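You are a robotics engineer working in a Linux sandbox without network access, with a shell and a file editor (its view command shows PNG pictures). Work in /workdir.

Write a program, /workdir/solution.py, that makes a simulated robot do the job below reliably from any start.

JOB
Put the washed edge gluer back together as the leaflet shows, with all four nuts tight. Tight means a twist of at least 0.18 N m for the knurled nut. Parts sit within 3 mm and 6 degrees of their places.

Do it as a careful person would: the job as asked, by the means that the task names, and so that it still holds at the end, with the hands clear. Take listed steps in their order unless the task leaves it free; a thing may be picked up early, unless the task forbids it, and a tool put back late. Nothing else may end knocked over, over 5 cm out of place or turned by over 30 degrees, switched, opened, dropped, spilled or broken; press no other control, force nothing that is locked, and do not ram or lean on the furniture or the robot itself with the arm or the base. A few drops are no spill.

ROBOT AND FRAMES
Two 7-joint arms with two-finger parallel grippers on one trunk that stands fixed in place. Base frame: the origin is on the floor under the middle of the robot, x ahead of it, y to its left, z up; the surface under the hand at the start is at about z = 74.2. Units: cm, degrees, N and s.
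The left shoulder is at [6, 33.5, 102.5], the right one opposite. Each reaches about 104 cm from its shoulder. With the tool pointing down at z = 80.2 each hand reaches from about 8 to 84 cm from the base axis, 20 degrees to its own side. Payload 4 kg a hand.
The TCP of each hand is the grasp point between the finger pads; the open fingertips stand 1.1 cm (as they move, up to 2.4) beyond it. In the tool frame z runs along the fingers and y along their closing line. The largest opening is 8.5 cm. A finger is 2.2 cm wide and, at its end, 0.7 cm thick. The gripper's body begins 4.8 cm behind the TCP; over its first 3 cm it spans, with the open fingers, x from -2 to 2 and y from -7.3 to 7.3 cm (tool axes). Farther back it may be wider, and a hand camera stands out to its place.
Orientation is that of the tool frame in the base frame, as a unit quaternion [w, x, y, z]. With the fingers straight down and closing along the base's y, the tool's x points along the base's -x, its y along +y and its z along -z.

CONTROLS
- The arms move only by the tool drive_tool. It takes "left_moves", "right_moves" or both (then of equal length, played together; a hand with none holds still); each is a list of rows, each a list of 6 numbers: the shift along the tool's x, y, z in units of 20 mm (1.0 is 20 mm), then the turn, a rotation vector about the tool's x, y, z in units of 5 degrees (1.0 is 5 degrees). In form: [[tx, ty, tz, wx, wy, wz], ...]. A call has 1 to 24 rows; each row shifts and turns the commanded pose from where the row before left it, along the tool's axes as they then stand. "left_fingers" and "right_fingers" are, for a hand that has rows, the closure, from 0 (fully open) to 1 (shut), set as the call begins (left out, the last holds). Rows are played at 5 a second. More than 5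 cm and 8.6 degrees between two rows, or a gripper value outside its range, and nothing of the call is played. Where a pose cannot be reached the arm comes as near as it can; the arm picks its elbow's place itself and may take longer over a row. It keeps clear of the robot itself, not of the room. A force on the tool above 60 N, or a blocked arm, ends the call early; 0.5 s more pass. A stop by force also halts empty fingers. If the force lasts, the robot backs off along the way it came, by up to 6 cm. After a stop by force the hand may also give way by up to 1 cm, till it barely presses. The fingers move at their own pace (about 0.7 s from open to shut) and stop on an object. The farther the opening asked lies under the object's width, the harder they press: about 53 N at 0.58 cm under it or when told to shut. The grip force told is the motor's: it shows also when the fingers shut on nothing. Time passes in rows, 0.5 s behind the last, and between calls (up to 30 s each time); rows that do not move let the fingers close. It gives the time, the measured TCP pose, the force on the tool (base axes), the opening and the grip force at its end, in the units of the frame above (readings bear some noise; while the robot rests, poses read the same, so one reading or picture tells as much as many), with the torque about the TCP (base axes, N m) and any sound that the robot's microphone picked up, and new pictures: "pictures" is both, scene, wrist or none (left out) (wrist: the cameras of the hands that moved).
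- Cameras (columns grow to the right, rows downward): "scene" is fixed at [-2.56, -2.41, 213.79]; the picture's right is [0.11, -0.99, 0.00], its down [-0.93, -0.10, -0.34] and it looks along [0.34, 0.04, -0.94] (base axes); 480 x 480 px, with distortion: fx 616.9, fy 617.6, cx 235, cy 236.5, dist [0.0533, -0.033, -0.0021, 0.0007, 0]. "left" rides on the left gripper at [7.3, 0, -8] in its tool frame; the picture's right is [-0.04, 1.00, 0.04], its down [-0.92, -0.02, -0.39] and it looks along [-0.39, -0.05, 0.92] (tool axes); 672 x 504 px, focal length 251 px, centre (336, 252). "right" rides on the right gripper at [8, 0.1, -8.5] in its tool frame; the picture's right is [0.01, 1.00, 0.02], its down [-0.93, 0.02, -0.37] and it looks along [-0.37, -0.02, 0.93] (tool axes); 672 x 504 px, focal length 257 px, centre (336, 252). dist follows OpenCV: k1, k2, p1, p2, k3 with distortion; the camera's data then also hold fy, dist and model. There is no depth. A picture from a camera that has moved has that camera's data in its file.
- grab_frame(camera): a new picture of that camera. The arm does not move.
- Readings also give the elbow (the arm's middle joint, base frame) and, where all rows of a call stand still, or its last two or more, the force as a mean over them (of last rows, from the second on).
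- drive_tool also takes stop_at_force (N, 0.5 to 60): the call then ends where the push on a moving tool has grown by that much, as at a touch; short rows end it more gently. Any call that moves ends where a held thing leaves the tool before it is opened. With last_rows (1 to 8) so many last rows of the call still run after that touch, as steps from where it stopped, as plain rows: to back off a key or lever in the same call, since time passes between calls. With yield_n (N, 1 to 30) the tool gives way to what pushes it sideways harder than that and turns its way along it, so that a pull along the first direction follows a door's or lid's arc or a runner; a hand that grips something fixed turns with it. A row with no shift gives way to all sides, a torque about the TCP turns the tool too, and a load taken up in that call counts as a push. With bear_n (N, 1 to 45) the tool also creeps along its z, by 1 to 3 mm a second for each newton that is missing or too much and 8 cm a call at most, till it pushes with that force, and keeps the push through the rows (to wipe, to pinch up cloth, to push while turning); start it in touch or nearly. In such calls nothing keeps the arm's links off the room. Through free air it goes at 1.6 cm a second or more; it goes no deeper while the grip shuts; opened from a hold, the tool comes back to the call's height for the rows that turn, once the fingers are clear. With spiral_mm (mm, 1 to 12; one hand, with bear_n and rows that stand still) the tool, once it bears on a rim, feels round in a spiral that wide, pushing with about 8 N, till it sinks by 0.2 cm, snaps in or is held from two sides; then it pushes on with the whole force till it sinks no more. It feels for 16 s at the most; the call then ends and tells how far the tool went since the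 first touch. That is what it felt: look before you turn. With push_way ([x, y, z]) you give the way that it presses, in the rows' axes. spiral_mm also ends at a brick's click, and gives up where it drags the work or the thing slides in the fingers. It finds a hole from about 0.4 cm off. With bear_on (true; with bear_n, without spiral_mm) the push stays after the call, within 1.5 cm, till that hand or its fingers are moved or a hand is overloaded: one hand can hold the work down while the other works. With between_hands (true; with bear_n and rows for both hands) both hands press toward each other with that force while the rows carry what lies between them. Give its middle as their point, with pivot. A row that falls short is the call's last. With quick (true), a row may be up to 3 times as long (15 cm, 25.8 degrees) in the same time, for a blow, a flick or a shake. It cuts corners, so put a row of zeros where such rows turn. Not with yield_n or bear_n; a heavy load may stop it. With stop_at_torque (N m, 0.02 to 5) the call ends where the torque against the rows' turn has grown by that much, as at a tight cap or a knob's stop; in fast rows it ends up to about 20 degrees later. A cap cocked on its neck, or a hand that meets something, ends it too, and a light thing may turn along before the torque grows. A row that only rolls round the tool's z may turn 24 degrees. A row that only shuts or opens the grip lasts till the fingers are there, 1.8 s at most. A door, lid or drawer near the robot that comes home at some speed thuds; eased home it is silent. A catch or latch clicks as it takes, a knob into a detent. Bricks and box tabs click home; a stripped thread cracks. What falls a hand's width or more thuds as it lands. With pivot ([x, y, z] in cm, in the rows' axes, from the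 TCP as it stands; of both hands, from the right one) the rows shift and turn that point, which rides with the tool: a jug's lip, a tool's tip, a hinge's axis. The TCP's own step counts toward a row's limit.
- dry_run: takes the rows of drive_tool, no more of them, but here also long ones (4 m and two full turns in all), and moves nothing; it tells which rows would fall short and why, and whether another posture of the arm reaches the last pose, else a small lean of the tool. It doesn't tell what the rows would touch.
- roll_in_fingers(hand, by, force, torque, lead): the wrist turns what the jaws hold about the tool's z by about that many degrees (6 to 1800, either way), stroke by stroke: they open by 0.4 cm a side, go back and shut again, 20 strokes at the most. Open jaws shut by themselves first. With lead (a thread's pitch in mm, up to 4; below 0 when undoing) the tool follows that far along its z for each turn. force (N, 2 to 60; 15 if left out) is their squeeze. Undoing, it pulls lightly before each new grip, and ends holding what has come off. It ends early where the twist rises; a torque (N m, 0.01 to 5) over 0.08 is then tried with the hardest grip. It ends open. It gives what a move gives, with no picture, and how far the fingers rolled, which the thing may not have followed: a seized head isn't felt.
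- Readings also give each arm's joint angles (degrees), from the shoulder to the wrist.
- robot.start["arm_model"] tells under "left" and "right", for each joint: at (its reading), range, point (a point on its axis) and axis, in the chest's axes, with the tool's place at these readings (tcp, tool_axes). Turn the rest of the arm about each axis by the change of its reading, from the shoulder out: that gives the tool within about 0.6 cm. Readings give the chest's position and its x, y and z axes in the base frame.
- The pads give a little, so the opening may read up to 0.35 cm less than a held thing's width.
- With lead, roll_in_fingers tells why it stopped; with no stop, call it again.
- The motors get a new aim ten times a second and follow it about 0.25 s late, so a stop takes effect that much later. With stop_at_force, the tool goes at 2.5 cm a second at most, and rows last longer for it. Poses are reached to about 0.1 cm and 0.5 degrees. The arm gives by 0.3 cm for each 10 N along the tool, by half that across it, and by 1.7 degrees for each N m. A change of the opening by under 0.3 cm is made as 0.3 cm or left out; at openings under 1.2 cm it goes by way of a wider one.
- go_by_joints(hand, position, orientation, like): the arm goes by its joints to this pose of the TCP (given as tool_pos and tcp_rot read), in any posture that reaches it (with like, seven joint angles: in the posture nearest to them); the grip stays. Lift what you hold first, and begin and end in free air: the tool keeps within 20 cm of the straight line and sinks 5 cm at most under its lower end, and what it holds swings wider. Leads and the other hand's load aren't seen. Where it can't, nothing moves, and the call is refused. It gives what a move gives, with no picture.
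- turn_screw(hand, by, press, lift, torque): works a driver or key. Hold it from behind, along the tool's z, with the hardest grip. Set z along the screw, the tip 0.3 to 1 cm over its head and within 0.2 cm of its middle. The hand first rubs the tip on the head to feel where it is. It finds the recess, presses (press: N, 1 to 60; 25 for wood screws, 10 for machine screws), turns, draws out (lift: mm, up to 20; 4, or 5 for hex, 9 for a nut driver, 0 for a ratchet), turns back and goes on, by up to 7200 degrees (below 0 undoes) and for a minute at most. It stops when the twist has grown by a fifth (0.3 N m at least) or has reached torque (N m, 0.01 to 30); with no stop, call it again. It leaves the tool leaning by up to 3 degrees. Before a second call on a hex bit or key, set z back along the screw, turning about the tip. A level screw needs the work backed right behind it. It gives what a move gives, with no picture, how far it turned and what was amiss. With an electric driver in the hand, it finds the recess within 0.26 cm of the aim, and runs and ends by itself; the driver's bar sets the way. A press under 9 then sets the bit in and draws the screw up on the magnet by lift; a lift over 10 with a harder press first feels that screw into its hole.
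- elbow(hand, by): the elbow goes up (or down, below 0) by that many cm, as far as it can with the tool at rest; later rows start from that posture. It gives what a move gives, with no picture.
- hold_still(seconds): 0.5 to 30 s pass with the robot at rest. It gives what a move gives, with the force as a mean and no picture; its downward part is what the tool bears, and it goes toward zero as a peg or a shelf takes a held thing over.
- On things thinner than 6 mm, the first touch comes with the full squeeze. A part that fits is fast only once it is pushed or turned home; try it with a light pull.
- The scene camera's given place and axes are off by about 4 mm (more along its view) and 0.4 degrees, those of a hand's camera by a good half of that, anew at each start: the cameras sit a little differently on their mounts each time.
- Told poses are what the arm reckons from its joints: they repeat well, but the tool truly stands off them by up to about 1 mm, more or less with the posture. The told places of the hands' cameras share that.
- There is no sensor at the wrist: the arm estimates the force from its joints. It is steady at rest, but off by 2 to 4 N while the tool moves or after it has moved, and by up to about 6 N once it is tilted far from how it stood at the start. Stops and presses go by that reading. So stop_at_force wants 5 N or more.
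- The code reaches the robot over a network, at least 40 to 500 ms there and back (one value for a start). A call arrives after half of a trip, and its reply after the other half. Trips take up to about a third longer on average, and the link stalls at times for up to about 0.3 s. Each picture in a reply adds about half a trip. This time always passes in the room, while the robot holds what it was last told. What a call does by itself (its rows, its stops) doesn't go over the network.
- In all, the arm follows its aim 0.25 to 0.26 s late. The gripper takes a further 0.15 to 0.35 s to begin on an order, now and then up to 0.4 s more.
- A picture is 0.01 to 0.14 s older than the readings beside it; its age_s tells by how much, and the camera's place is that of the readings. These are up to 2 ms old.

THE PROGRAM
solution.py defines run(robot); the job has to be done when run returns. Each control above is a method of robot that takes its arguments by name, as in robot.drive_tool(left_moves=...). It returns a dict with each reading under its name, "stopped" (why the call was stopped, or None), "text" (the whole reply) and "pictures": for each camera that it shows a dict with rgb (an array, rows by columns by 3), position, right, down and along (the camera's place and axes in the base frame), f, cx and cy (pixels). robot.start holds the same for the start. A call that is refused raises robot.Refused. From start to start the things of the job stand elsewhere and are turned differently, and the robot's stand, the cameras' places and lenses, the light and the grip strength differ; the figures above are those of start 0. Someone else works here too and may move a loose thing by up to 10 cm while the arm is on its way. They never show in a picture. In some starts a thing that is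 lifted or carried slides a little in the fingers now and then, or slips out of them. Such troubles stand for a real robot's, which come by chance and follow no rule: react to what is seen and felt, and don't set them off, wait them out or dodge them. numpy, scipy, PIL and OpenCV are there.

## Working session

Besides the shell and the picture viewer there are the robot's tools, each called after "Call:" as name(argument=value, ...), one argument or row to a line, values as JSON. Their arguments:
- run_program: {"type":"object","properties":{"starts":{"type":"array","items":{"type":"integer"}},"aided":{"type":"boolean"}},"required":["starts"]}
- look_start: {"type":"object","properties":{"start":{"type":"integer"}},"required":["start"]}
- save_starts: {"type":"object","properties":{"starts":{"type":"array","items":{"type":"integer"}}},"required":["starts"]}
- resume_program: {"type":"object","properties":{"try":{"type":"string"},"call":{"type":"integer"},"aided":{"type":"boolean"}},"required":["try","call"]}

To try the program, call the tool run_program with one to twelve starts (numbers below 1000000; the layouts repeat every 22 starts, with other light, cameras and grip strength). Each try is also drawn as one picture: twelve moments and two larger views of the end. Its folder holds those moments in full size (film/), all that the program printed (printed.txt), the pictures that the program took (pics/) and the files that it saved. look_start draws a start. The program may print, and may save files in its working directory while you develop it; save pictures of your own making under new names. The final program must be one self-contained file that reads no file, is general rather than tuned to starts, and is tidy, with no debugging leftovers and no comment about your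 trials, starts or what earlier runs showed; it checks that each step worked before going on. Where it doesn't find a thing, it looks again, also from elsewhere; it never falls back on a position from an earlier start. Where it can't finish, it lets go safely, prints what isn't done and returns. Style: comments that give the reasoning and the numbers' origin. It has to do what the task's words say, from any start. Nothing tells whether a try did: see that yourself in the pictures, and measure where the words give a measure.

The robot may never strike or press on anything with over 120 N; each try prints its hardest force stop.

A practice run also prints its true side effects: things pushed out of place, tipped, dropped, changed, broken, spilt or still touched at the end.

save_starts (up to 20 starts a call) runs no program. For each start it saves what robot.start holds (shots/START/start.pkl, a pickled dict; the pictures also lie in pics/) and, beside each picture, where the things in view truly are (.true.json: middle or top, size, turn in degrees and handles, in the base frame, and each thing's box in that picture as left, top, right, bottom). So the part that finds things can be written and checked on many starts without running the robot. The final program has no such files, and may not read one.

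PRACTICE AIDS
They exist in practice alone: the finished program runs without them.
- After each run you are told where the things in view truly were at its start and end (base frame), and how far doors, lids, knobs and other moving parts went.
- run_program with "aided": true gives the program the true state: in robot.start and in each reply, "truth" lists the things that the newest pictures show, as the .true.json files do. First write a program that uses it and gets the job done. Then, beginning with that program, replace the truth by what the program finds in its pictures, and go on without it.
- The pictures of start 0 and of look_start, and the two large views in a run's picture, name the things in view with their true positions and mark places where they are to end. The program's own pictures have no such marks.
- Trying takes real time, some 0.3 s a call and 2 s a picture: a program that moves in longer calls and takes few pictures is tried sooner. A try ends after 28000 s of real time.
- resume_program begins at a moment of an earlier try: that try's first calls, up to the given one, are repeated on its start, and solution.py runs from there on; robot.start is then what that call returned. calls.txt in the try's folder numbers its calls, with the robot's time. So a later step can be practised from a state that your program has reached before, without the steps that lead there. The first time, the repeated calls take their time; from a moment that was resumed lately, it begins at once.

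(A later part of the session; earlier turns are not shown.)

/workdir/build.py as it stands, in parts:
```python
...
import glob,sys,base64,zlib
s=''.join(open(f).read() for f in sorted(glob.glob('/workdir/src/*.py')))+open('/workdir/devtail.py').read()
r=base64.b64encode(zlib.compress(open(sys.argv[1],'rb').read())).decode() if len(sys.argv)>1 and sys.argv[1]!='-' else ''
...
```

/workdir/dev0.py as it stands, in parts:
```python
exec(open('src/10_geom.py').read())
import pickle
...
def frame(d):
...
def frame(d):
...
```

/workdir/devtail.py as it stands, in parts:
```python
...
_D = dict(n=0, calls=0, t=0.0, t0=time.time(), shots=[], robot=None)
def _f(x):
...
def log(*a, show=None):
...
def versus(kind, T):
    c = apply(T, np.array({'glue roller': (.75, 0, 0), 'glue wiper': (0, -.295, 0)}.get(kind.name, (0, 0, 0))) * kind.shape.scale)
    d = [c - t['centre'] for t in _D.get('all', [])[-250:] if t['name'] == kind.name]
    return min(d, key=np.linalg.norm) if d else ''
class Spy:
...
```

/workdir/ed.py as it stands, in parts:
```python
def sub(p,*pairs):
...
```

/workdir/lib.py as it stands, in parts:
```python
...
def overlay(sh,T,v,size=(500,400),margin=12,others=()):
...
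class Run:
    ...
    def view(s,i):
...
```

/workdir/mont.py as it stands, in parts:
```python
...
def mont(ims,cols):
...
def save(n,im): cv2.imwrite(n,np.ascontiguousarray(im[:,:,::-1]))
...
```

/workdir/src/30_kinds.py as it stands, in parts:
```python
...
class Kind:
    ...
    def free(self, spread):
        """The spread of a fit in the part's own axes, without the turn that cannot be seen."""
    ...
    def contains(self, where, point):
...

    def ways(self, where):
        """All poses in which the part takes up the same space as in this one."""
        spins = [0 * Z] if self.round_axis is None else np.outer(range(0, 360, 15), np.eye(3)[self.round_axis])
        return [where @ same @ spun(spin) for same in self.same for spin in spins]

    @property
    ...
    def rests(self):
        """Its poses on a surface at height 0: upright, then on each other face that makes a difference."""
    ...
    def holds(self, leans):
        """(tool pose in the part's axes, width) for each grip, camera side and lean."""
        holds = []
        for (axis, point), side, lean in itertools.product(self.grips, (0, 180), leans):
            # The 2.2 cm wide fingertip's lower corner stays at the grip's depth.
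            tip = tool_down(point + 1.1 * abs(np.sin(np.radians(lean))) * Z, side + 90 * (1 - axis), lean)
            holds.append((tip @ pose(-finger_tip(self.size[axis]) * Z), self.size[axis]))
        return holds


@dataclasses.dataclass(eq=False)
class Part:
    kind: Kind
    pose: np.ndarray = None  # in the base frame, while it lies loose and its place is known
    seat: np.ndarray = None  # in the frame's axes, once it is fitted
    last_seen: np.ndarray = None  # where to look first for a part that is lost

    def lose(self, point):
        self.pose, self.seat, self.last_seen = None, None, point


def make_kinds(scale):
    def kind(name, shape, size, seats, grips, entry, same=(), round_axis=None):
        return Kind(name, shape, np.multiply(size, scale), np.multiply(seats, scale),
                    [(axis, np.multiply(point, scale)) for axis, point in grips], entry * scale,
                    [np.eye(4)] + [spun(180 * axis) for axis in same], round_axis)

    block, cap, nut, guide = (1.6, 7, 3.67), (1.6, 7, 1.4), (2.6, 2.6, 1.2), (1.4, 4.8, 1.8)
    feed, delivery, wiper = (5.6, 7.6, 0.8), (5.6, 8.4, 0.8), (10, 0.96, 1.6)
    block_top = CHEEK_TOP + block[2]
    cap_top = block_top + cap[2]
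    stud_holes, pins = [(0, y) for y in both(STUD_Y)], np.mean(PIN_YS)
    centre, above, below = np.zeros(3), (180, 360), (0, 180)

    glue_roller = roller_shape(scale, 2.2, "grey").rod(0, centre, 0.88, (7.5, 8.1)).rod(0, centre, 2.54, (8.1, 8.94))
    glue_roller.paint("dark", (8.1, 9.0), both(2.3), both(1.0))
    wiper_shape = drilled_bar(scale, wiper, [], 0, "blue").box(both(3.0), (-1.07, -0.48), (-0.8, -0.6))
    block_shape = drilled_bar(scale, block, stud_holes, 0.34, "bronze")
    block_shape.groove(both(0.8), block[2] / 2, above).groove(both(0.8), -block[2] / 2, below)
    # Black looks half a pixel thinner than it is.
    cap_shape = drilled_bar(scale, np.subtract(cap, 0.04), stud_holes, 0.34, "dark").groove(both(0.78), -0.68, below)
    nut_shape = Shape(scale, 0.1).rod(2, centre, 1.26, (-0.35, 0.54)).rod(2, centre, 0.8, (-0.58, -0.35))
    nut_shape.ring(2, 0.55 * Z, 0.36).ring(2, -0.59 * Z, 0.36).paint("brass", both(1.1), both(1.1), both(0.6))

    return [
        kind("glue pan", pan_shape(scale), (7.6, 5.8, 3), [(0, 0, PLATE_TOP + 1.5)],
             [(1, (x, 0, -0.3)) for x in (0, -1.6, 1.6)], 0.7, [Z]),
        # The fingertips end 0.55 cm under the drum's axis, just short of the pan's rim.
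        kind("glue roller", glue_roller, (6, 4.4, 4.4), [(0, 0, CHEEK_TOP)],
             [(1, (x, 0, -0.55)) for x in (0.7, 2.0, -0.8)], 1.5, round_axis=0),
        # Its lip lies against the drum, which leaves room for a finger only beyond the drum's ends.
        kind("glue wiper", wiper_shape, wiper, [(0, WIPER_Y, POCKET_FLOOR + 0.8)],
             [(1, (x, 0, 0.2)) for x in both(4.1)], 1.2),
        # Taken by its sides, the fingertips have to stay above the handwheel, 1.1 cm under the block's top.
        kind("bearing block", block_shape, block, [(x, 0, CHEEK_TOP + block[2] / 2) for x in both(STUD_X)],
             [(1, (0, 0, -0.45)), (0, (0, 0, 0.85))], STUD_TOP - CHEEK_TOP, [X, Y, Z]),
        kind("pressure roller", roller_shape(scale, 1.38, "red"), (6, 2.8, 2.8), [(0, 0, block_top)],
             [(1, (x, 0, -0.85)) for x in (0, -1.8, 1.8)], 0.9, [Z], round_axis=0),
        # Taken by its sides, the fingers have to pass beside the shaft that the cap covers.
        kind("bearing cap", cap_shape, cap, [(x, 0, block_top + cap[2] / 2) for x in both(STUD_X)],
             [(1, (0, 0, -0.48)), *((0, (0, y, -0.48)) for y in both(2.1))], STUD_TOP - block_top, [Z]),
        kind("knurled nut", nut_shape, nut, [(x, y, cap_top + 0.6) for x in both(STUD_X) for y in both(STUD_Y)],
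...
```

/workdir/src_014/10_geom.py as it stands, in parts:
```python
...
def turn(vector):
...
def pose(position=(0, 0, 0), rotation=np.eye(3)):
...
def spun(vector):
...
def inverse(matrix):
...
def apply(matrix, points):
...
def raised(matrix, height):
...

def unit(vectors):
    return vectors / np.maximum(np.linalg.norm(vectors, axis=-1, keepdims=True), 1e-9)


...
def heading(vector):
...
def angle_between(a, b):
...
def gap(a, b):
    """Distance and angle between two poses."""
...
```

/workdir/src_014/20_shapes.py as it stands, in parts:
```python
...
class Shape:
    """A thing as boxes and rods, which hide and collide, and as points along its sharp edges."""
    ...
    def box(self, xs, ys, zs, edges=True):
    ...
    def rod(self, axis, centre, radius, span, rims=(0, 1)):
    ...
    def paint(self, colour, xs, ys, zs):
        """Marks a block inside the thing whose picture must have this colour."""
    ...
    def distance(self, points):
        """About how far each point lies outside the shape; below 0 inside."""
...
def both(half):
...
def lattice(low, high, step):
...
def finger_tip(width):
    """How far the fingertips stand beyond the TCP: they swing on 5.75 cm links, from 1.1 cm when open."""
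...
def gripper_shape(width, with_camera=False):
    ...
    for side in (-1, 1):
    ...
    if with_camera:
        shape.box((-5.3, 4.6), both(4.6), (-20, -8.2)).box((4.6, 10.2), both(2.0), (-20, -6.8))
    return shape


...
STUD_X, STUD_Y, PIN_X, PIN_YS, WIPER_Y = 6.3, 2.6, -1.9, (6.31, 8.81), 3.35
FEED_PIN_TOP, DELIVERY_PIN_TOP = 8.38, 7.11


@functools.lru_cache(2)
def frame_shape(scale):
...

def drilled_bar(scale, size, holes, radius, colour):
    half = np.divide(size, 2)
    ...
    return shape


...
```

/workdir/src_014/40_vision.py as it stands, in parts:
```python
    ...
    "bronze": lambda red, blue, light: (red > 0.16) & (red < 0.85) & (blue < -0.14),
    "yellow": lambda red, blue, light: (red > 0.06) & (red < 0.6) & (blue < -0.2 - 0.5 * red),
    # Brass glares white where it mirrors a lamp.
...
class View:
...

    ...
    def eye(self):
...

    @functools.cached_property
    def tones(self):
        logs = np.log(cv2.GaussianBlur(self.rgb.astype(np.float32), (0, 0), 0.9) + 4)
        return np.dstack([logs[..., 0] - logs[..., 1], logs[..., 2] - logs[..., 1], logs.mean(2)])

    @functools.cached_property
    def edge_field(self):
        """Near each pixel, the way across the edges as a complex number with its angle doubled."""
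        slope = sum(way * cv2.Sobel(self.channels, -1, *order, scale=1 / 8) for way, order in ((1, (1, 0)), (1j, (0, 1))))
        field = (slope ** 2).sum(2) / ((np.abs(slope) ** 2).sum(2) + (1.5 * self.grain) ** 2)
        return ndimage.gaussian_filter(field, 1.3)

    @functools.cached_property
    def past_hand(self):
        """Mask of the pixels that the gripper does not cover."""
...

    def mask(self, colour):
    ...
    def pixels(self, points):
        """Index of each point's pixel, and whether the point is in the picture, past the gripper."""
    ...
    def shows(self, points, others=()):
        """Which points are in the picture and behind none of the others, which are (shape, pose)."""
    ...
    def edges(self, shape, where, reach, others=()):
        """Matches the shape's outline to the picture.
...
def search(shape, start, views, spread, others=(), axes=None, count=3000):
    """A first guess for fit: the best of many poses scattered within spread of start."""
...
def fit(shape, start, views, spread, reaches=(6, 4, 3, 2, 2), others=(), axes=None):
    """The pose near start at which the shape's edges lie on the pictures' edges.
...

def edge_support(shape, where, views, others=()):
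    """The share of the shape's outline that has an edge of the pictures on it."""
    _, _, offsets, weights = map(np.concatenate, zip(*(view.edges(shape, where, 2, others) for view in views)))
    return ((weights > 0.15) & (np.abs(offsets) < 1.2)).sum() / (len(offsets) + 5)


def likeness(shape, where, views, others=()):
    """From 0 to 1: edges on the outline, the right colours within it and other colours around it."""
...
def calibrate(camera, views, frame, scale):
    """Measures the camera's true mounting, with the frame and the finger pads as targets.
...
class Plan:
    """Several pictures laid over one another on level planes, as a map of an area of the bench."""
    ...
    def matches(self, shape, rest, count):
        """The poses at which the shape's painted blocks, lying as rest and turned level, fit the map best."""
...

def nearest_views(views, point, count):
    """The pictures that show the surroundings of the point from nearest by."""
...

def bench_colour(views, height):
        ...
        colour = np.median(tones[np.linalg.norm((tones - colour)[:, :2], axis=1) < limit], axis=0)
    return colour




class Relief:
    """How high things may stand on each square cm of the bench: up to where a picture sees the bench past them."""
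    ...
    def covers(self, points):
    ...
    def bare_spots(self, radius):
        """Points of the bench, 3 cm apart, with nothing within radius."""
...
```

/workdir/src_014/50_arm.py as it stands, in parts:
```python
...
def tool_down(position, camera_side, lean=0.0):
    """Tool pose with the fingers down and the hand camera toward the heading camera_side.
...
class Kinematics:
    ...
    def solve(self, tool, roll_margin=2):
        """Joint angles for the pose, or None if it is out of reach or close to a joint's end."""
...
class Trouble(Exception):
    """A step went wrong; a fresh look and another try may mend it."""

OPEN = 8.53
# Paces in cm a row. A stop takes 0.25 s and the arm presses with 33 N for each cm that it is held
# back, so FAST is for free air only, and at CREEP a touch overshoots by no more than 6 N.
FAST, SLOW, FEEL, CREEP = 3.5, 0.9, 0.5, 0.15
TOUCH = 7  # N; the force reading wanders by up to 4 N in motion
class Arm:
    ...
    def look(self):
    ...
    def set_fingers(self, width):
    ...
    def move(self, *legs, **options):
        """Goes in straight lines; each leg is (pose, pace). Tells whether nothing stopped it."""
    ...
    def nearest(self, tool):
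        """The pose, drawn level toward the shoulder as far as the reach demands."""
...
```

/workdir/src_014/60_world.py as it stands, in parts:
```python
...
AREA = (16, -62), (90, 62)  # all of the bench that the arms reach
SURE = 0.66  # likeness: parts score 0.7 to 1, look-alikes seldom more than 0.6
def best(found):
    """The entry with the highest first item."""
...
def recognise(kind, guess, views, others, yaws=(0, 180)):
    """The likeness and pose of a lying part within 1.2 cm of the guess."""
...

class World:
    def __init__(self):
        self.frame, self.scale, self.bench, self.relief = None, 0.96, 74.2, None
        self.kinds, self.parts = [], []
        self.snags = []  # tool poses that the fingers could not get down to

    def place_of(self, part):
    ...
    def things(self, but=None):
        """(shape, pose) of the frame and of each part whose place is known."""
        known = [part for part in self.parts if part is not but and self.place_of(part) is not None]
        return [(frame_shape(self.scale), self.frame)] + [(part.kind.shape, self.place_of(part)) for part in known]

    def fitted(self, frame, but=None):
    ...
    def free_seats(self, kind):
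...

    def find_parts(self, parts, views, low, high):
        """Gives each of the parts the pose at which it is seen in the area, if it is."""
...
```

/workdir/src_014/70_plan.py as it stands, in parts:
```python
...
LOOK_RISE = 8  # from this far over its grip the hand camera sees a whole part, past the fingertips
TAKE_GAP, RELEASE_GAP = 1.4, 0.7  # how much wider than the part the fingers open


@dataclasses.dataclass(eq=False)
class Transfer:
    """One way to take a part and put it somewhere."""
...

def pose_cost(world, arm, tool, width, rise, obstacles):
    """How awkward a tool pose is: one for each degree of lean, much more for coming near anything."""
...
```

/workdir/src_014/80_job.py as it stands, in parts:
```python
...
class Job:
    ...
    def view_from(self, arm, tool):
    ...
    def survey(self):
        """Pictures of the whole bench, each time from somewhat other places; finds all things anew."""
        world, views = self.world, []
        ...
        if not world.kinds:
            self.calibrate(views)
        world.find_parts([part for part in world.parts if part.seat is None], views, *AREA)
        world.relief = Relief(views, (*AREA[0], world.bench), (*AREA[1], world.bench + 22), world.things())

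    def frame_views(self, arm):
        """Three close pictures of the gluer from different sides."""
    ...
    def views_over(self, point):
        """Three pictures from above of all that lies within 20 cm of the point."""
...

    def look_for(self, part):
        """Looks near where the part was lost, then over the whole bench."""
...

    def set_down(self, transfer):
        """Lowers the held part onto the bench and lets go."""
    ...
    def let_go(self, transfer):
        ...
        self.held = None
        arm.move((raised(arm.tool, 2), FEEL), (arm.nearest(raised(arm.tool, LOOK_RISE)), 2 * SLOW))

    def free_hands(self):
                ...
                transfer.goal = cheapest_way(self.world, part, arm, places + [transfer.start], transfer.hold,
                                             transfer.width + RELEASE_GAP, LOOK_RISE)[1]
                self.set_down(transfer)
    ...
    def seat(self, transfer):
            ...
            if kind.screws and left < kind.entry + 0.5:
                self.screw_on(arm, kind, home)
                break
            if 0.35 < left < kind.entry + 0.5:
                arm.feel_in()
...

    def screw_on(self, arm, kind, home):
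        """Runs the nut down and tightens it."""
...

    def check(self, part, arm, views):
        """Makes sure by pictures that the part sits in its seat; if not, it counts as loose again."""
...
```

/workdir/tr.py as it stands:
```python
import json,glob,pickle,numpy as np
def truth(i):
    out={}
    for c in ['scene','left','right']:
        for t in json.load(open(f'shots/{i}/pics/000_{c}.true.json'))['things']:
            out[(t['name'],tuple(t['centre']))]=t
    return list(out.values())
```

```bash
cd /workdir && grep -h -B1 FELT runs/014_*/log.txt | cut -c1-170 | head -30; python - <<'E'
from ed import sub
sub('20_shapes.py',
('''def drilled_bar(''','''def cradle_shape(scale):
    """The wooden rest on which, or in which, the rollers may lie."""
    shape = Shape(scale, 0.25).box(both(6.2), both(5.2), (0, 0.5))
    for side in (-1, 1):
        shape.box(both(6.2), (side * 3.92, side * 4.72), (0.5, 3.52))
    return shape.paint("wood", both(6.2), both(4.9), (0, 3.0))


def drilled_bar('''),
('''        shape.box((-5.3, 4.6), both(4.6), (-20, -8.2)).box((4.6, 10.2), both(2.0), (-20, -6.8))
''','''        shape.box((-5.3, 4.6), both(4.6), (-20, -8.2)).box((4.6, 10.2), both(2.0), (-20, -6.8))
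        shape.rod(2, 0 * Z, 7.5, (-38, -22))
'''))
sub('30_kinds.py',
('''        return holds


@dataclasses''','''        return holds

    def all_round_holds(self):
        """The same from all sides, for a part that is only to be moved or turned over."""
        holds = []
        for axis, angle, side in itertools.product(np.flatnonzero(self.size < WIDEST), range(0, 360, 18), (1, -1)):
            closing = side * np.eye(3)[axis]
            along = (turn(angle * closing) @ np.roll(closing, 1)).round(9)
            across = np.cross(closing, along)
            # The fingertip goes up to 1 cm past the middle, but its corners stay 2 mm short of the far faces.
            tip = np.sign(along) * np.minimum(self.size / 2 - 0.2 - 1.1 * np.abs(across), np.abs(along))
            spare = (self.size / 2 - 1.2) @ (np.abs(across) == 1)
            for shift in (0, -spare, spare) if spare > 1 else [0]:
                tool = pose(tip + shift * across, np.c_[across, closing, along])
                holds.append((tool @ pose(-finger_tip(self.size[axis]) * Z), self.size[axis]))
        return holds

    def turns_from_upright(self, rest):
        """How many quarter turns about the fingers' closing line it takes to stand the part upright."""
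        up = rest[2, :3].round()
        return 0 if up[2] == 1 else 1 if 0 < np.abs(np.cross(up, Z)) @ self.size < WIDEST else 2


@dataclasses'''),
('''[(1, (x, 0, -0.55)) for x in (0.7, 2.0, -0.8)], 1.5''','''[(1, (x, 0, -0.55)) for x in (0.7, 2.0, -0.8)] + [drum_ends], 1.5'''),
('''[(1, (x, 0, -0.85)) for x in (0, -1.8, 1.8)], 0.9''','''[(1, (x, 0, -0.85)) for x in (0, -1.8, 1.8)] + [drum_ends], 0.9'''),
('''    centre, above, below =''','''    drum_ends = 0, (0, 0, 0.65)  # just above the shaft; for a roller that lies against a wall
    centre, above, below ='''))
sub('40_vision.py',
('''    "yellow":''','''    "wood": lambda red, blue, light: (red > 0.2) & (blue < 0.05),
    "yellow":'''),
('''def edge_support(shape, where, views, others=()):
    """The share of the shape's outline that has an edge of the pictures on it."""
    _, _, offsets, weights = map(np.concatenate, zip(*(view.edges(shape, where, 2, others) for view in views)))
    return ((weights > 0.15) & (np.abs(offsets) < 1.2)).sum() / (len(offsets) + 5)
''','''def edge_hits(shape, where, views, others=()):
    """For each point of the shape's outline, whether the picture has an edge there."""
    _, _, offsets, weights = map(np.concatenate, zip(*(view.edges(shape, where, 2, others) for view in views)))
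    return (weights > 0.15) & (np.abs(offsets) < 1.2)


def edge_support(shape, where, views, others=()):
    hits = edge_hits(shape, where, views, others)
    return hits.sum() / (len(hits) + 5)
'''),
('''def nearest_views(''','''def tumbled_matches(shape, views, low, high, others, count=24):
    """Poses, any way up within the space from low to high, at which all pictures show the shape's colour."""
    colour, corners = shape.paints[0]
    cell, rng = 0.5, np.random.default_rng(0)
    cells = np.rint(np.subtract(high, low) / cell).astype(int) + 1
    points = low + cell * np.indices(cells).reshape(3, -1).T
    votes = np.array([view.mask(colour)[index] & shown for view in views for index, shown in [view.pixels(points)]])
    likely = np.flatnonzero(votes.sum(0) >= 2)
    for other, where in others:
        likely = likely[other.distance(apply(inverse(where), points[likely])) > 0]
    shown = np.array([view.shows(points[likely], others) for view in views])
    share = np.zeros(len(points))
    share[likely] = ((votes[:, likely] & shown).sum(0) / (shown.sum(0) + 0.5)) ** 3
    if not share.any():
        return []
    # Many random poses; the best ones climb on in ever smaller random steps.
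    body = lattice(corners[0] + 0.2, corners[1] - 0.2, 1.2)
    places = points[rng.choice(len(points), (count, 600), p=share ** 3 / (share ** 3).sum())]
    turns = Rotation.random(count * 600, rng).as_matrix().reshape(count, 600, 3, 3)
    for step in (1, 0.6, 0.3, 0):
        index = (body @ turns.swapaxes(2, 3) + places[:, :, None] - low) / cell
        top = np.arange(count), ndimage.map_coordinates(share.reshape(cells), np.moveaxis(index, 3, 0), order=1).mean(2).argmax(1)
        places = places[top][:, None] + rng.normal(0, 0.6 * step, (600, 3))
        turns = turn(rng.normal(0, 20 * step, (600, 3))) @ turns[top][:, None]
    return [pose(*entry) for entry in zip(places[:, 0], turns[:, 0])]


def nearest_views('''),
('''    return colour




class''','''    return colour


class'''))
sub('50_arm.py',('''OPEN = 8.53
''','''OPEN, WIDEST = 8.53, 8.1  # the fingers' opening, and the widest thing that they get round
'''))
sub('60_world.py',
('''class World:''','''def way_round(kind, guess, views, others, turns, spread):
    """Of the given turns of a part, the one that explains most edges: holes, grooves, lips and collars decide."""
    found = []
    for vector in turns:
        where = fit(kind.shape, guess @ spun(vector), views, kind.free(spread), others=others, axes=guess @ spun(vector))
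        found.append(((edge_hits(kind.shape, where, views, others) - 0.35).sum(), where))
    log(" way_round", [int(f[0]) for f in found])
    return best(found)[1]


class World:'''),
('''        self.kinds, self.parts = [], []
''','''        self.kinds, self.parts = [], []
        self.cradles = []  # (shape, pose) of the roller rest, once it is seen
'''),
('''        """(shape, pose) of the frame and of each part whose place is known."""
        known = [part for part in self.parts if part is not but and self.place_of(part) is not None]
        return [(frame_shape(self.scale), self.frame)] + [(part.kind.shape, self.place_of(part)) for part in known]
''','''        """(shape, pose) of each thing whose place is known."""
        known = [(part.kind.shape, self.place_of(part)) for part in self.parts if part is not but]
        return [(frame_shape(self.scale), self.frame), *self.cradles, *(thing for thing in known if thing[1] is not None)]
'''))
s=open('src/60_world.py').read()
s=s[:s.index('    def find_parts')]+'''    def find_cradle(self, views):
        shape, found, self.cradles = cradle_shape(self.scale), [(0, None)], []
        for guess in Plan(views, *AREA).matches(shape, pose(self.bench * Z), 4):
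            near, others = nearest_views(views, guess[:3, 3], 4), self.things()
            for yaw in (0, 90):
                where = search(shape, guess @ spun(yaw * Z), near, [2.5, 2.5, 0, 0, 0, 25], others)
                where = fit(shape, where, near, [1, 1, 0, 0, 0, 5], others=others)
                found.append((likeness(shape, where, near, others), where))
        score, where = best(found)
        log("cradle", sorted([round(f[0], 2) for f in found])[-4:], where)
        self.cradles = [(shape, where)] if score > SURE - 0.1 else []

    def find_parts(self, parts, views, low, high, any_face):
        """Gives each of the parts the pose at which it is seen lying in the area, if it is."""
        plan, found, others = Plan(views, low, high), [], self.things()
        for kind in dict.fromkeys(part.kind for part in parts):
            for rest in kind.rests()[:None if any_face else 1]:
                for guess in plan.matches(kind.shape, raised(rest, self.bench + 0.5 * kind.rolls), len(kind.seats) + 6):
                    found.append((*recognise(kind, guess, nearest_views(views, guess[:3, 3], 4), others), kind))
        # The best matches come first, and no two parts can be in one place.
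        for score, where, kind in sorted(found, key=lambda entry: -entry[0]):
            part = next((part for part in parts if part.kind is kind and part.pose is None), None)
            inside = any(other.kind.contains(other.pose, where[:3, 3]) for other in self.parts if other.pose is not None)
            if part and score > SURE and not inside:
                part.pose = where
                log("found", kind.name, score, where, "vs truth", versus(kind, where))

    def find_tumbled(self, part, views, low, high):
        """The likeness and pose of a part that may lean on something, or lie on the gluer."""
        shape, found, others = part.kind.shape, [(0, None)], self.things(but=part)
        for guess in tumbled_matches(shape, views, np.r_[low, self.bench], np.r_[high, self.bench + 13], others):
            near = nearest_views(views, guess[:3, 3], 6)
            beside = [thing for thing in others if gap(thing[1], guess)[0] < 22]
            where = search(shape, guess, near, [0.5, 0.5, 0.8, 15, 15, 10], beside)
            where = fit(shape, where, near, [1, 1, 1, 10, 10, 10], others=beside)
            found.append((likeness(shape, where, near, beside), where))
        log("tumbled", sorted([round(f[0], 2) for f in found])[-6:], best(found)[1], "vs truth", len(found) > 1 and versus(part.kind, best(found)[1]))
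        return best(found)

    def settled(self, kind, where):
        """The pose made exactly flat, if the part lies on the bench with one of its faces."""
        for rest, way in itertools.product(kind.rests(), kind.ways(where)):
            up = way[:3, :3] @ rest[2, :3]
            if not kind.rolls and angle_between(up, Z) < 8 and abs(way[2, 3] - self.bench - rest[2, 3]) < 0.17:
                level = turn(unit(np.cross(up, Z)) * angle_between(up, Z)) @ way[:3, :3]
                return pose([*way[:2, 3], self.bench + rest[2, 3]], level)
        return where


'''
open('src/60_world.py','w').write(s)

s=open('src/70_plan.py').read()
s=s[:s.index('def pose_cost')]+'''def pose_cost(world, arm, tool, width, rise, obstacles, limit=np.inf):
    """How awkward a tool pose is: one for each degree of lean, much more for coming near anything."""
    lean, stretch = angle_between(tool[:3, 2], -Z), arm.joints.stretch(raised(tool, rise))
    cost = lean + 2 * max(stretch - 68, 0) + 0.3 * max(-arm.side * tool[1, 3], 0)
    cost += sum(100 for snag in world.snags if gap(snag, tool)[0] < 3 and abs(snag[:3, 1] @ tool[:3, 1]) > 0.9)
    # Farther across than 20 cm the other arm is parked.
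    if cost > limit or lean > 60 or arm.side * tool[1, 3] < -20 or stretch > arm.joints.LONGEST:
        return np.inf
    hand = gripper_shape(round(min(width, OPEN), 1), True)
    points = apply(tool, hand.points)
    cost += 0.2 * world.relief.covers(points).sum() + 1000 * max(world.bench - points[:, 2].min(), 0)
    for shape, where in obstacles:
        if cost < limit and np.linalg.norm((where - tool)[:2, 3]) < 25 + lean / 3:
            clear = min(shape.distance(apply(inverse(where), points)).min(),
                        hand.distance(apply(inverse(tool) @ where, shape.points)).min())
            cost += 300 * max(-clear, 0) + 20 * max(0.6 - clear, 0)
    joints = arm.joints.solve(tool, roll_margin=12) if cost < limit else None
    # With the wrist straight, a small move of the tool would whirl the forearm round.
    return np.inf if joints is None else cost + (joints[6] / 100) ** 2 + 3 * max(20 - joints[5], 0)


def cheapest_way(world, part, arm, places, hold, width, rise, limit=HOPELESS):
    """(cost, pose) of the least awkward way round for the held part at one of the places."""
    obstacles, found = world.things(but=part), (np.inf, None)
    ways = np.concatenate([part.kind.ways(place) for place in places])
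    for way in ways[np.argsort((ways @ hold)[:, 2, 2].round(3), kind="stable")]:
        cost = pose_cost(world, arm, way @ hold, width, rise, obstacles, limit)
        if cost < limit:
            # A gain of under a tenth is not worth the search.
            found, limit = (cost, way), 0.9 * cost
    return found


def best_transfer(world, arms, part, starts, goals, to_seat, limit=HOPELESS):
    """The least awkward way to bring the part from a start to a goal; its cost is infinite if there is none."""
    kind, found = part.kind, Transfer(np.inf, *[None] * 7)
    # A nut is screwed on by the wrist's roll, so the tool has to stand along its axis.
    holds = kind.holds([0] if kind.screws else [0, -12, 12, -24, 24]) if to_seat or kind.rolls else kind.all_round_holds()
    for (hold, width), arm in itertools.product(holds, arms):
        # The camera sees little of a part that sits between close fingers, or behind them; a shallow grip is weak.
        aside, _, beyond = inverse(hold)[:3, 3]
        cost = 15 * (width < 2) + 15 * max(-aside - 2, 0) + 2 * abs(aside) + 20 * max(beyond - finger_tip(width), 0)
        taking, way = cheapest_way(world, part, arm, starts, hold, width + TAKE_GAP, LOOK_RISE, limit - cost)
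        if way is not None:
            putting, goal = cheapest_way(world, part, arm, goals, hold, width + RELEASE_GAP, kind.hover, limit - cost - taking)
            if goal is not None:
                found = Transfer(cost + taking + putting, part, arm, hold, width, way, goal, to_seat)
                limit = 0.95 * found.cost
    return found


def next_transfer(world, arms, part):
    """Straight to a seat if that goes well; else onto bare bench, upright or a quarter turn nearer to it."""
    kind, seats = part.kind, world.free_seats(part.kind)
    found = best_transfer(world, arms, part, [part.pose], seats, True)
    if found.cost > DETOUR and world.bare_spots(part):
        places = [[pose(spot, turn(yaw * Z)) @ rest for spot in world.bare_spots(part)[:16:4] for yaw in range(0, 360, 45)]
                  for rest in kind.rests()]
        lowest, onward = found.cost, best_transfer(world, arms, part, places[0], seats, True).cost
        for goals in sorted(places, key=lambda goals: kind.turns_from_upright(goals[0])):
            # A quarter turn costs 90 degrees of lean and one more detour.
            later = onward + DETOUR + (120 + DETOUR) * kind.turns_from_upright(goals[0])
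            first = best_transfer(world, arms, part, [part.pose], goals, False, min(lowest - later, HOPELESS))
            if first.cost + later < lowest:
                found, lowest = first, first.cost + later
    if found.cost == np.inf:
        raise Trouble(f"no arm can bring the {kind.name} to its seat")
    return found


'''
s=s.replace('''TAKE_GAP, RELEASE_GAP = 1.4, 0.7  # how much wider than the part the fingers open
''','''TAKE_GAP, RELEASE_GAP = 1.4, 0.7  # how much wider than the part the fingers open
DETOUR, HOPELESS = 50, 400  # costs: of setting a part down on the way, and of a plan not worth trying
''')
open('src/70_plan.py','w').write(s)
sub('30_kinds.py',('''    def ways(self, where):
        """All poses in which the part takes up the same space as in this one."""
        spins = [0 * Z] if self.round_axis is None else np.outer(range(0, 360, 15), np.eye(3)[self.round_axis])
        return [where @ same @ spun(spin) for same in self.same for spin in spins]
''','''    @functools.cached_property
    def symmetries(self):
        spins = [0 * Z] if self.round_axis is None else np.outer(range(0, 360, 15), np.eye(3)[self.round_axis])
        return np.array([same @ spun(spin) for same in self.same for spin in spins])

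    def ways(self, where):
        """All poses in which the part takes up the same space as in this one."""
        return where @ self.symmetries

    def look_alikes(self):
        """The turns that leave its outline nearly as it was."""
        turns = Rotation.create_group("O").as_rotvec(degrees=True)
        return [vector for vector in turns if np.abs(np.abs(turn(vector)) @ self.size - self.size).max() < 0.7]
'''))

s=open('src/80_job.py').read()
a,b=s.index('    def look_for'),s.index('    def set_down')
s=s[:a]+'''    def views_round(self, point):
        """Pictures of the point from three sides, from as near as there is room for the hand."""
        arm, views = self.arms[int(point[1] < 0)], []
        arm.set_fingers(OPEN)
        for side in (0, 120, 240):
            tools = (arm.nearest(tool_down(point + height * Z + turn((side + more) * Z) @ (4 * X), side + more))
                     for height in (9, 14, 19, 24) for more in (0, -30, 30))
            tool = next((tool for tool in tools if pose_cost(self.world, arm, raised(tool, -2), OPEN, 2, self.world.things()) < 20), None)
            if tool is not None:
                views.append(self.view_from(arm, tool))
        return views

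    def look_for(self, part):
        """Looks near where the part was lost, then over the whole bench; then from close by, to see how it lies."""
        world, kind = self.world, part.kind
        for near in ([] if part.last_seen is None else [part.last_seen[:2]]) + [None]:
            views, area = (self.survey(), AREA) if near is None else (self.views_over(near), (near - 22, near + 22))
            world.find_parts([part], views, *area, any_face=True)
            guess, part.pose = part.pose, None
            if guess is None:
                if near is not None and np.linalg.norm(near - world.frame[:2, 3]) < 25:
                    views += self.frame_views(self.arms[int(world.frame[1, 3] < 0)])
                guess = world.find_tumbled(part, views, *area)[1]
            if guess is not None:
                point, others = guess[:3, 3], world.things()
                views = self.views_round(point) + nearest_views(views, point, 2)
                where = way_round(kind, guess, views, others, kind.look_alikes(), [0.5] * 3 + [5] * 3)
                if likeness(kind.shape, where, views, others) < 0.85:
                    guess = best([(likeness(kind.shape, where, views, others), where),
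                                  world.find_tumbled(part, views, point[:2] - 8, point[:2] + 8)])[1]
                    where = way_round(kind, guess, views, others, kind.look_alikes(), [0.5] * 3 + [5] * 3)
                log("inspect", kind.name, likeness(kind.shape, where, views, others), where, "vs truth", versus(kind, where), show=(kind.shape, where, views[0], others))
                if likeness(kind.shape, where, views, others) > SURE - 0.05:
                    part.pose = world.settled(kind, where)
                    return
        raise Trouble(f"the {kind.name} is not in sight")

    # Taking a part and putting it down

    def take(self, transfer):
        """Looks at the part from close by, grips it and lifts it."""
        arm, part, kind = transfer.arm, transfer.part, transfer.part.kind
        arm.set_fingers(transfer.width + TAKE_GAP)
        views, others = [self.view_from(arm, backed(transfer.start @ transfer.hold, LOOK_RISE))], self.world.things(but=part)
        where = fit(kind.shape, transfer.start, views, [1, 1, 0, 0, 0, 0 if kind.screws else 5], others=others)
        log("take", kind.name, arm.hand, "moved", gap(where, transfer.start), "like", likeness(kind.shape, where, views, others), "vs truth", versus(kind, where), show=(kind.shape, where, views[0]))
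        part.lose(where[:3, 3])
        if likeness(kind.shape, where, views, others) < SURE - 0.1:
            raise Trouble(f"the {kind.name} is no longer where it was")
        if len(kind.symmetries) == 1 and gap(where, way_round(kind, where, views, others, [0 * Z, 180 * Z], [0.2, 0.2, 0, 0, 0, 1]))[1] > 90:
            raise Trouble(f"the {kind.name} lies the other way round")
        grip = where @ transfer.hold
        arm.move((backed(grip, 5), SLOW))
        arm.move((backed(grip, 4), FEEL), (grip, FEEL), stop_at_force=TOUCH)
        log(" down", (arm.tool - grip)[:3, 3])
        if gap(arm.tool, grip)[0] > 0.25:
            self.world.snags.append(grip)
            raise Trouble(f"the fingers did not get round the {kind.name}")
        arm.set_fingers(0)
        transfer.hold = inverse(where) @ arm.tool
        log(" width", arm.width, transfer.width, arm.reading[f"{arm.hand}_gripper_force"])
        seen = self.held_pose(transfer, arm.look(), [4, 0, 0, 0, 0, 0])
        if seen is None or gap(seen, where)[0] > 0.5:
            self.let_go(transfer)
            raise Trouble(f"the fingers missed the {kind.name}")
        self.held = transfer
        if not arm.move((raised(arm.tool, 1.5), FEEL), (arm.nearest(raised(arm.tool, LOOK_RISE)), 2 * SLOW)):
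            raise Trouble(f"the {kind.name} did not come up")
        log(" lifted", arm.reading[f"{arm.hand}_wrist_force"])

    @staticmethod
    def held_pose(transfer, view, spread):
        """The pose of the part between the fingers, or None if it is not there."""
        arm, shape = transfer.arm, transfer.part.kind.shape
        expected, pads, found = arm.tool @ inverse(transfer.hold), arm.tool @ pose(1.5 * Z), []
        # One picture tells depth poorly, so a shift in it is read as a slide along the fingers,
        # which a touch makes good anyway, unless a slide across them fits clearly better.
        tight, loose = [0.02, 0.04, 0.1, 0.2, 0.4, 0.4], [0.2, 0.05, 0.2, 0.3, 3, 0.5]
        for wide, narrow, doubt in ((0, tight, 0), ([0, 0, spread[2], 0, 0, 0], tight, 0.05), (spread, loose, 0.15)):
            where = fit(shape, search(shape, expected, [view], wide, axes=pads), [view], narrow, axes=pads)
            found.append((edge_support(shape, where, [view]) - doubt, where))
        where = best(found)[1]
        log(" held", ["kept", "SUNK", "SLID"][int(np.argmax([f[0] for f in found]))], (inverse(pads) @ where @ inverse(expected) @ pads)[:3, 3], gap(where, expected)[1], [f[0] for f in found], "like", likeness(shape, where, [view]), "w", arm.width - transfer.width, "vs truth", versus(transfer.part.kind, where), show=(shape, where, view))
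        return where if abs(arm.width - transfer.width) < 0.35 and likeness(shape, where, [view]) > 0.4 else None

'''+s[b:]
a,b=s.index('    def screw_on'),s.index('    def check')
s=s[:a]+'''    def screw_on(self, transfer, home):
        """Runs the nut down and tightens it. Tells whether it came tight."""
        arm, stops, misses, snug = transfer.arm, 0, 0, False
        # The thread is 6 to 7 turns long. The last twist is twice the 0.18 N m asked for, since the
        # torque reading is off by up to 0.15 N m; slick pads may slip short of that, so three stops do as well.
        for _ in range(14):
            arm.reading = self.robot.roll_in_fingers(hand=arm.hand, by=90 if snug else 540, torque=0.38 if snug else 0.25,
                                                     lead=THREAD_PITCH * self.world.scale)
            log(" roll", (arm.tool - home)[:3, 3], arm.reading["fingers rolled"], snug)
            why = arm.reading["stopped"] or ""
            stops, misses = stops + ("twist" in why), misses + ("nothing" in why)
            if misses == 2 or stops == 3 or snug and "twist" in why:
                return "twist" in why
            if "nothing" in why:
                arm.set_fingers(transfer.width + RELEASE_GAP)
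            snug = "twist" in why
            # The hand creeps as it rolls, so the open fingers are set back onto the stud's axis, deep round the nut.
            arm.move((tool_down(home[:3, 3] + (0.05 if snug else 0.15) * Z, heading(arm.tool[:3, 0])), CREEP), stop_at_force=TOUCH)
        return False

'''+s[b:]
open('src/80_job.py','w').write(s)
sub('80_job.py',
('''                self.screw_on(arm, kind, home)
                break
''','''                if self.screw_on(transfer, home):
                    break
                self.let_go(transfer)
                raise Trouble("a nut did not come tight")
'''),
('''        arm.move((raised(arm.tool, 2), FEEL), (arm.nearest(raised(arm.tool, LOOK_RISE)), 2 * SLOW))''',
 '''        arm.move((backed(arm.tool, 3), FEEL), (arm.nearest(raised(backed(arm.tool, 3), LOOK_RISE - 3)), 2 * SLOW))'''),
('''        """Pictures of the whole bench, each time from somewhat other places; finds all things anew."""''',
 '''        """Pictures of the whole bench, each time from somewhat other places; the obstacles are mapped anew."""'''),
('''            self.calibrate(views)
        world.find_parts([part for part in world.parts if part.seat is None], views, *AREA)
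''','''            self.calibrate(views)
            world.find_parts(world.parts, views, *AREA, any_face=False)
        world.find_cradle(views)
'''),
('''world.bench + 22), world.things())
''','''world.bench + 22), world.things())
        return views
'''),
('''transfer.width + RELEASE_GAP, LOOK_RISE)[1]''','''transfer.width + RELEASE_GAP, LOOK_RISE, np.inf)[1]'''))
sub('10_geom.py',('''def unit(''','''def backed(tool, distance):
    return tool @ pose(-distance * Z)


def unit('''))
sub('20_shapes.py',('''FEED_PIN_TOP, DELIVERY_PIN_TOP = 8.38, 7.11
''','''FEED_PIN_TOP, DELIVERY_PIN_TOP = 8.38, 7.11
THREAD_PITCH = 1.25  # mm
'''))
sub('devtail.py',('''    d = [c - t['centre'] for t in _D.get('all', [])[-250:] if t['name'] == kind.name]
    return min(d, key=np.linalg.norm) if d else \'\'''','''    d = [t for t in _D.get('all', [])[-250:][::-1] if t['name'] == kind.name]
    if not d: return ''
    t = min(d, key=lambda t: np.linalg.norm(c - t['centre']))
    return _f(c - t['centre']) + (' yaw %d tilt %d' % (t['yaw'], t['tilt']) if t['tilt'] or len(kind.symmetries) == 1 else '')'''),
('''scale=w.scale, relief''','''scale=w.scale, cradles=[c[1] for c in w.cradles], relief'''),
('''    w.kinds = make''','''    w.cradles = [(cradle_shape(w.scale), T) for T in st.get('cradles', [])]
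    w.kinds = make'''))
E
python build.py; cat tp.py
```

```text
c127 343s  seated [0.02 0.01 4.60] [0.00 -0.30 -2.00]
c128 363s  FELT [-0.03 0.03 0.07] [3.30 3.10 4.70] {"right joints allow a turn about the tool's z of": [280.0, -180.0], 'the right tool went since the first touch': [-0.0
--
c192 505s    ! drive_tool stopped in row 10 (right hand): it sank and bears again, or is held from two sides; the commanded pose is now 
c192 505s  FELT [-0.04 -0.30 -0.22] [2.30 0.40 1.80] {"right joints allow a turn about the tool's z of": [270.0, -180.0], 'the right tool went since the first touch': [-0
--
c101 301s    ! drive_tool stopped in row 10 (left hand): it sank and bears again, or is held from two sides; the commanded pose is now t
c101 301s  FELT [0.03 0.02 0.08] [-1.80 -1.10 0.80] {"left joints allow a turn about the tool's z of": [170.0, -270.0], 'the left tool went since the first touch': [-0.12
--
c174 494s    ! drive_tool stopped in row 10 (right hand): it sank and bears again, or is held from two sides; the commanded pose is now 
c174 494s  FELT [0.02 -0.01 0.10] [1.20 -1.20 -4.20] {"right joints allow a turn about the tool's z of": [290.0, -150.0], 'the right tool went since the first touch': [-0
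--
c217 590s    ! drive_tool stopped in row 10 (right hand): it sank and bears again, or is held from two sides; the commanded pose is now 
c217 590s  FELT [0.08 -0.26 0.57] [-0.90 -2.10 -0.50] {"right joints allow a turn about the tool's z of": [290.0, -150.0], 'the right tool went since the first touch': [-
--
c222 604s    ! drive_tool stopped in row 10 (right hand): it sank and bears again, or is held from two sides; the commanded pose is now 
c222 604s  FELT [-0.03 -0.29 0.63] [0.80 -1.00 -0.90] {"right joints allow a turn about the tool's z of": [290.0, -150.0], 'the right tool went since the first touch': [-
--
c227 617s    ! drive_tool stopped in row 10 (right hand): it sank and bears again, or is held from two sides; the commanded pose is now 
c227 617s  FELT [0.02 -0.36 -0.37] [0.50 0.50 -1.20] {"right joints allow a turn about the tool's z of": [290.0, -150.0], 'the right tool went since the first touch': [-0
--
c248 670s    ! drive_tool stopped in row 10 (right hand): it sank and bears again, or is held from two sides; the commanded pose is now 
c248 670s  FELT [0.09 -0.25 -0.22] [1.90 0.50 0.40] {"right joints allow a turn about the tool's z of": [270.0, -150.0], 'the right tool went since the first touch': [0.0
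--
c192 459s    ! drive_tool stopped in row 10 (right hand): it sank and bears again, or is held from two sides; the commanded pose is now 
c192 459s  FELT [0.04 -0.21 -0.27] [2.00 -1.40 0.30] {"right joints allow a turn about the tool's z of": [290.0, -140.0], 'the right tool went since the first touch': [-0
--
c213 499s    ! drive_tool stopped in row 10 (right hand): it sank and bears again, or is held from two sides; the commanded pose is now 
c213 499s  FELT [0.09 -0.20 -0.18] [-0.10 -1.50 -0.20] {"right joints allow a turn about the tool's z of": [270.0, -140.0], 'the right tool went since the first touch': [
--
built; undefined: set()
"""offline planner test on the true layouts"""
from lib import *
import lib
lib.log=lambda *a,**k:None
class R: pass
class Flat:
    def covers(s,p): return np.zeros(len(p),bool)
    def bare_spots(s,r): return [np.array([x,y,s.b]) for x in range(int(25+r),75,3) for y in range(-40,40,3)]
for i in map(int,sys.argv[1:]):
    r=R(); r.start=pickle.load(open(f'shots/{i}/start.pkl','rb')); job=Job(r); w=job.world; tr=truth(i)
    fr=[t for t in tr if t['name']=='gluer frame'][0]; w.bench=fr['foot_top_z'][0]; w.scale=SC[i%22]; w.frame=pose((*fr['centre'][:2],w.bench),turn(fr['yaw']*Z))
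    w.kinds=make_kinds(w.scale); w.relief=Flat(); w.relief.b=w.bench
    w.parts=[Part(k,pose(t['centre'],turn(t['yaw']*Z))) for k in w.kinds for t in tr if t['name']==k.name]
    out=[]; t0=time.time()
    for p in w.parts:
        try:
            t=next_transfer(w,job.arms,p); s=''
            if not t.to_seat: p.pose=t.goal; s='D%s%d>'%(t.arm.hand[0],t.cost); t=next_transfer(w,job.arms,p)
            lean=180-angle_between(t.hold[:3,2],Z)
            out.append(p.kind.name.split()[1][:3]+':'+s+'%s%d'%(t.arm.hand[0],t.cost)+('/%d'%round(lean) if lean>1 else '')+('t' if t.width<2 else '')); p.seat=inverse(w.frame)@t.goal
        except Trouble as e: out.append(p.kind.name+' FAIL'); p.seat=inverse(w.frame)@w.free_seats(p.kind)[0]
    print(i,' '.join(out),'%ds'%(time.time()-t0),flush=True)
```

```bash
cd /workdir && cat > tp2.py <<'E'
"""offline: turn every part upright from every face"""
from lib import *
class Rb: pass
for i in map(int,sys.argv[1:]):
    r=Rb(); r.start=pickle.load(open(f'shots/{i}/start.pkl','rb')); job=Job(r); w=job.world
    st=pickle.load(open(f'runs/014_start{i}/state_42.pkl','rb'))
    w.frame,w.scale=st['frame'],st['scale']; w.bench=w.frame[2,3]; w.relief=Relief.__new__(Relief); w.relief.__dict__=st['relief']
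    w.kinds=make_kinds(w.scale); w.parts=[Part(k) for k in w.kinds for _ in k.seats]
    for p,d in zip(w.parts,st['parts']): p.__dict__.update(d)
    done=set()
    for p in w.parts:
        home=p.pose
        if p.kind not in done and not p.kind.rolls:
            done.add(p.kind); out=[]; t0=time.time()
            for rest in p.kind.rests()[1:]:
                p.pose=pose([*home[:2,3],w.bench],turn(heading(home[:3,0])*Z))@rest; s=str(rest[2,:3].round().astype(int)).replace(' ','')
                for _ in range(5):
                    try: t=next_transfer(w,job.arms,p)
                    except Trouble: s+='FAIL'; break
                    s+=' %s%d(%d/%d)'%(t.arm.hand[0],t.cost,angle_between((t.start@t.hold)[:3,2],-Z)+.5,angle_between((t.goal@t.hold)[:3,2],-Z)+.5)
                    if t.to_seat: break
                    p.pose=t.goal
                out.append(s)
            print(i,p.kind.name,'; '.join(out),'%ds'%(time.time()-t0),flush=True)
        p.seat=inverse(w.frame)@w.free_seats(p.kind)[0]
E
(timeout 500 python tp2.py 5 > o1.txt 2>&1 &) ; cat > a8.py <<'E'
from lib import *
import lib
lib.log=lambda *a,**k:print(a[1],a[2][:2,3].round(1),round(heading(a[2][:3,0])))
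ims=[]
for i in (0,1,2,3,5,6,9,10,11,12):
    R=Run('014_start%d'%i); st=pickle.load(open(R.dir+'/state_42.pkl','rb')); w=World()
    w.frame,w.scale=st['frame'],st['scale']; w.bench=w.frame[2,3]; w.kinds=make_kinds(w.scale); w.parts=[Part(k) for k in w.kinds for _ in k.seats]
    for p,d in zip(w.parts,st['parts']): p.__dict__.update(d)
    V=[R.view(k) for k in R.meta if k<42]; w.find_cradle(V)
    if w.cradles: sh,T=w.cradles[0]; ims.append(overlay(sh,T,nearest_views(V,T[:3,3],1)[0],(300,260)))
save('v/c.png',mont(ims,5))
E
python a8.py; python tp.py 0 7 9 15 19; cat o1.txt
```

```text
[np.float64(0.27), np.float64(0.27), np.float64(0.43), np.float64(0.93)] [49.2 25.5] 4
[np.float64(0.26), np.float64(0.32), np.float64(0.46), np.float64(0.93)] [56.2 23.3] -159
[np.float64(0.3), np.float64(0.3), np.float64(0.41), np.float64(0.94)] [49.9 25.2] 173
[np.float64(0.44), np.float64(0.45), np.float64(0.93), np.float64(0.93)] [61.4 21.3] 152
[np.float64(0.15), np.float64(0.2), np.float64(0.46), np.float64(0.47)] [56.5 25.4] 153
[np.float64(0.2), np.float64(0.21), np.float64(0.53), np.float64(0.92)] [61. 20.] -175
[np.float64(0.2), np.float64(0.38), np.float64(0.6), np.float64(0.88)] [60.5 21.9] 8
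[np.float64(0.19), np.float64(0.19), np.float64(0.44), np.float64(0.94)] [58.6 19.5] 169
[np.float64(0.23), np.float64(0.25), np.float64(0.44), np.float64(0.53)] [52.1 25. ] 131
[np.float64(0.26), np.float64(0.36), np.float64(0.48), np.float64(0.77)] [61.5 22.2] -165
0 pan:l3 rol:l7 wip:l61t blo:r7 blo:r5 rol:l4 cap:r4 cap:r6 nut:r0 nut:l3 nut:Dl36>r0 nut:r2 tab:r28 tab:r3 gui:r5 15s
7 pan:l3 rol:l11 wip:r56t blo:r3 blo:r29/12 rol:l0 cap:r4 cap:l4 nut:Dr37>l0 nut:r0 nut:l0 nut:r19 tab:l3 tab:r2 gui:r3 14s
9 pan:l4 rol:l7 wip:r54t blo:r3 blo:r3 rol:l1 cap:r9 cap:r4 nut:r9 nut:r0 nut:l23 nut:r0 tab:r3 tab:r7 gui:r11 3s
15 pan:r11 rol:l9 wip:Dr36>l88t blo:l3 blo:r4 rol:l1 cap:r5 cap:l4 nut:r0 nut:r8 nut:r10 nut:Dr8>l1 tab:l6 tab:l3 gui:l4 18s
19 pan:l18 rol:l8 wip:r60t blo:l3 blo:r41/12 rol:l3 cap:l22 cap:l4 nut:r1 nut:r10 nut:Dr0>l0 nut:l0 tab:l1 tab:l7 gui:l7 34s
5 glue pan [00-1] r92(36/54) r95(36/54) r4(0/0); [010] r92(36/54) r3(0/0); [-100] r92(36/54) r4(0/0) 12s
5 glue wiper [00-1] l112(36/54) r108(36/54) r61(0/0); [010] l112(36/54) l123(54/36) l60(0/0); [0-10] l112(36/54) r108(36/54) r61(0/0); [-100] r114(54/36) l65(0/0); [100] l111(54/36) l65(0/0) 17s
5 bearing block [010] l114(54/36) l3(0/0); [-100] r98(36/54) r3(0/0) 3s
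5 bearing cap [00-1] l127(36/54) l103(36/54) r4(0/0); [010] l62(18/18) l15(0/0) l119(36/54) r4(0/0); [-100] l45(0/0) l103(36/54) r4(0/0) 11s
5 knurled nut [00-1] l95(54/36) l107(54/36) l0(0/0); [010] l97(36/54) l0(0/0) 52s
```

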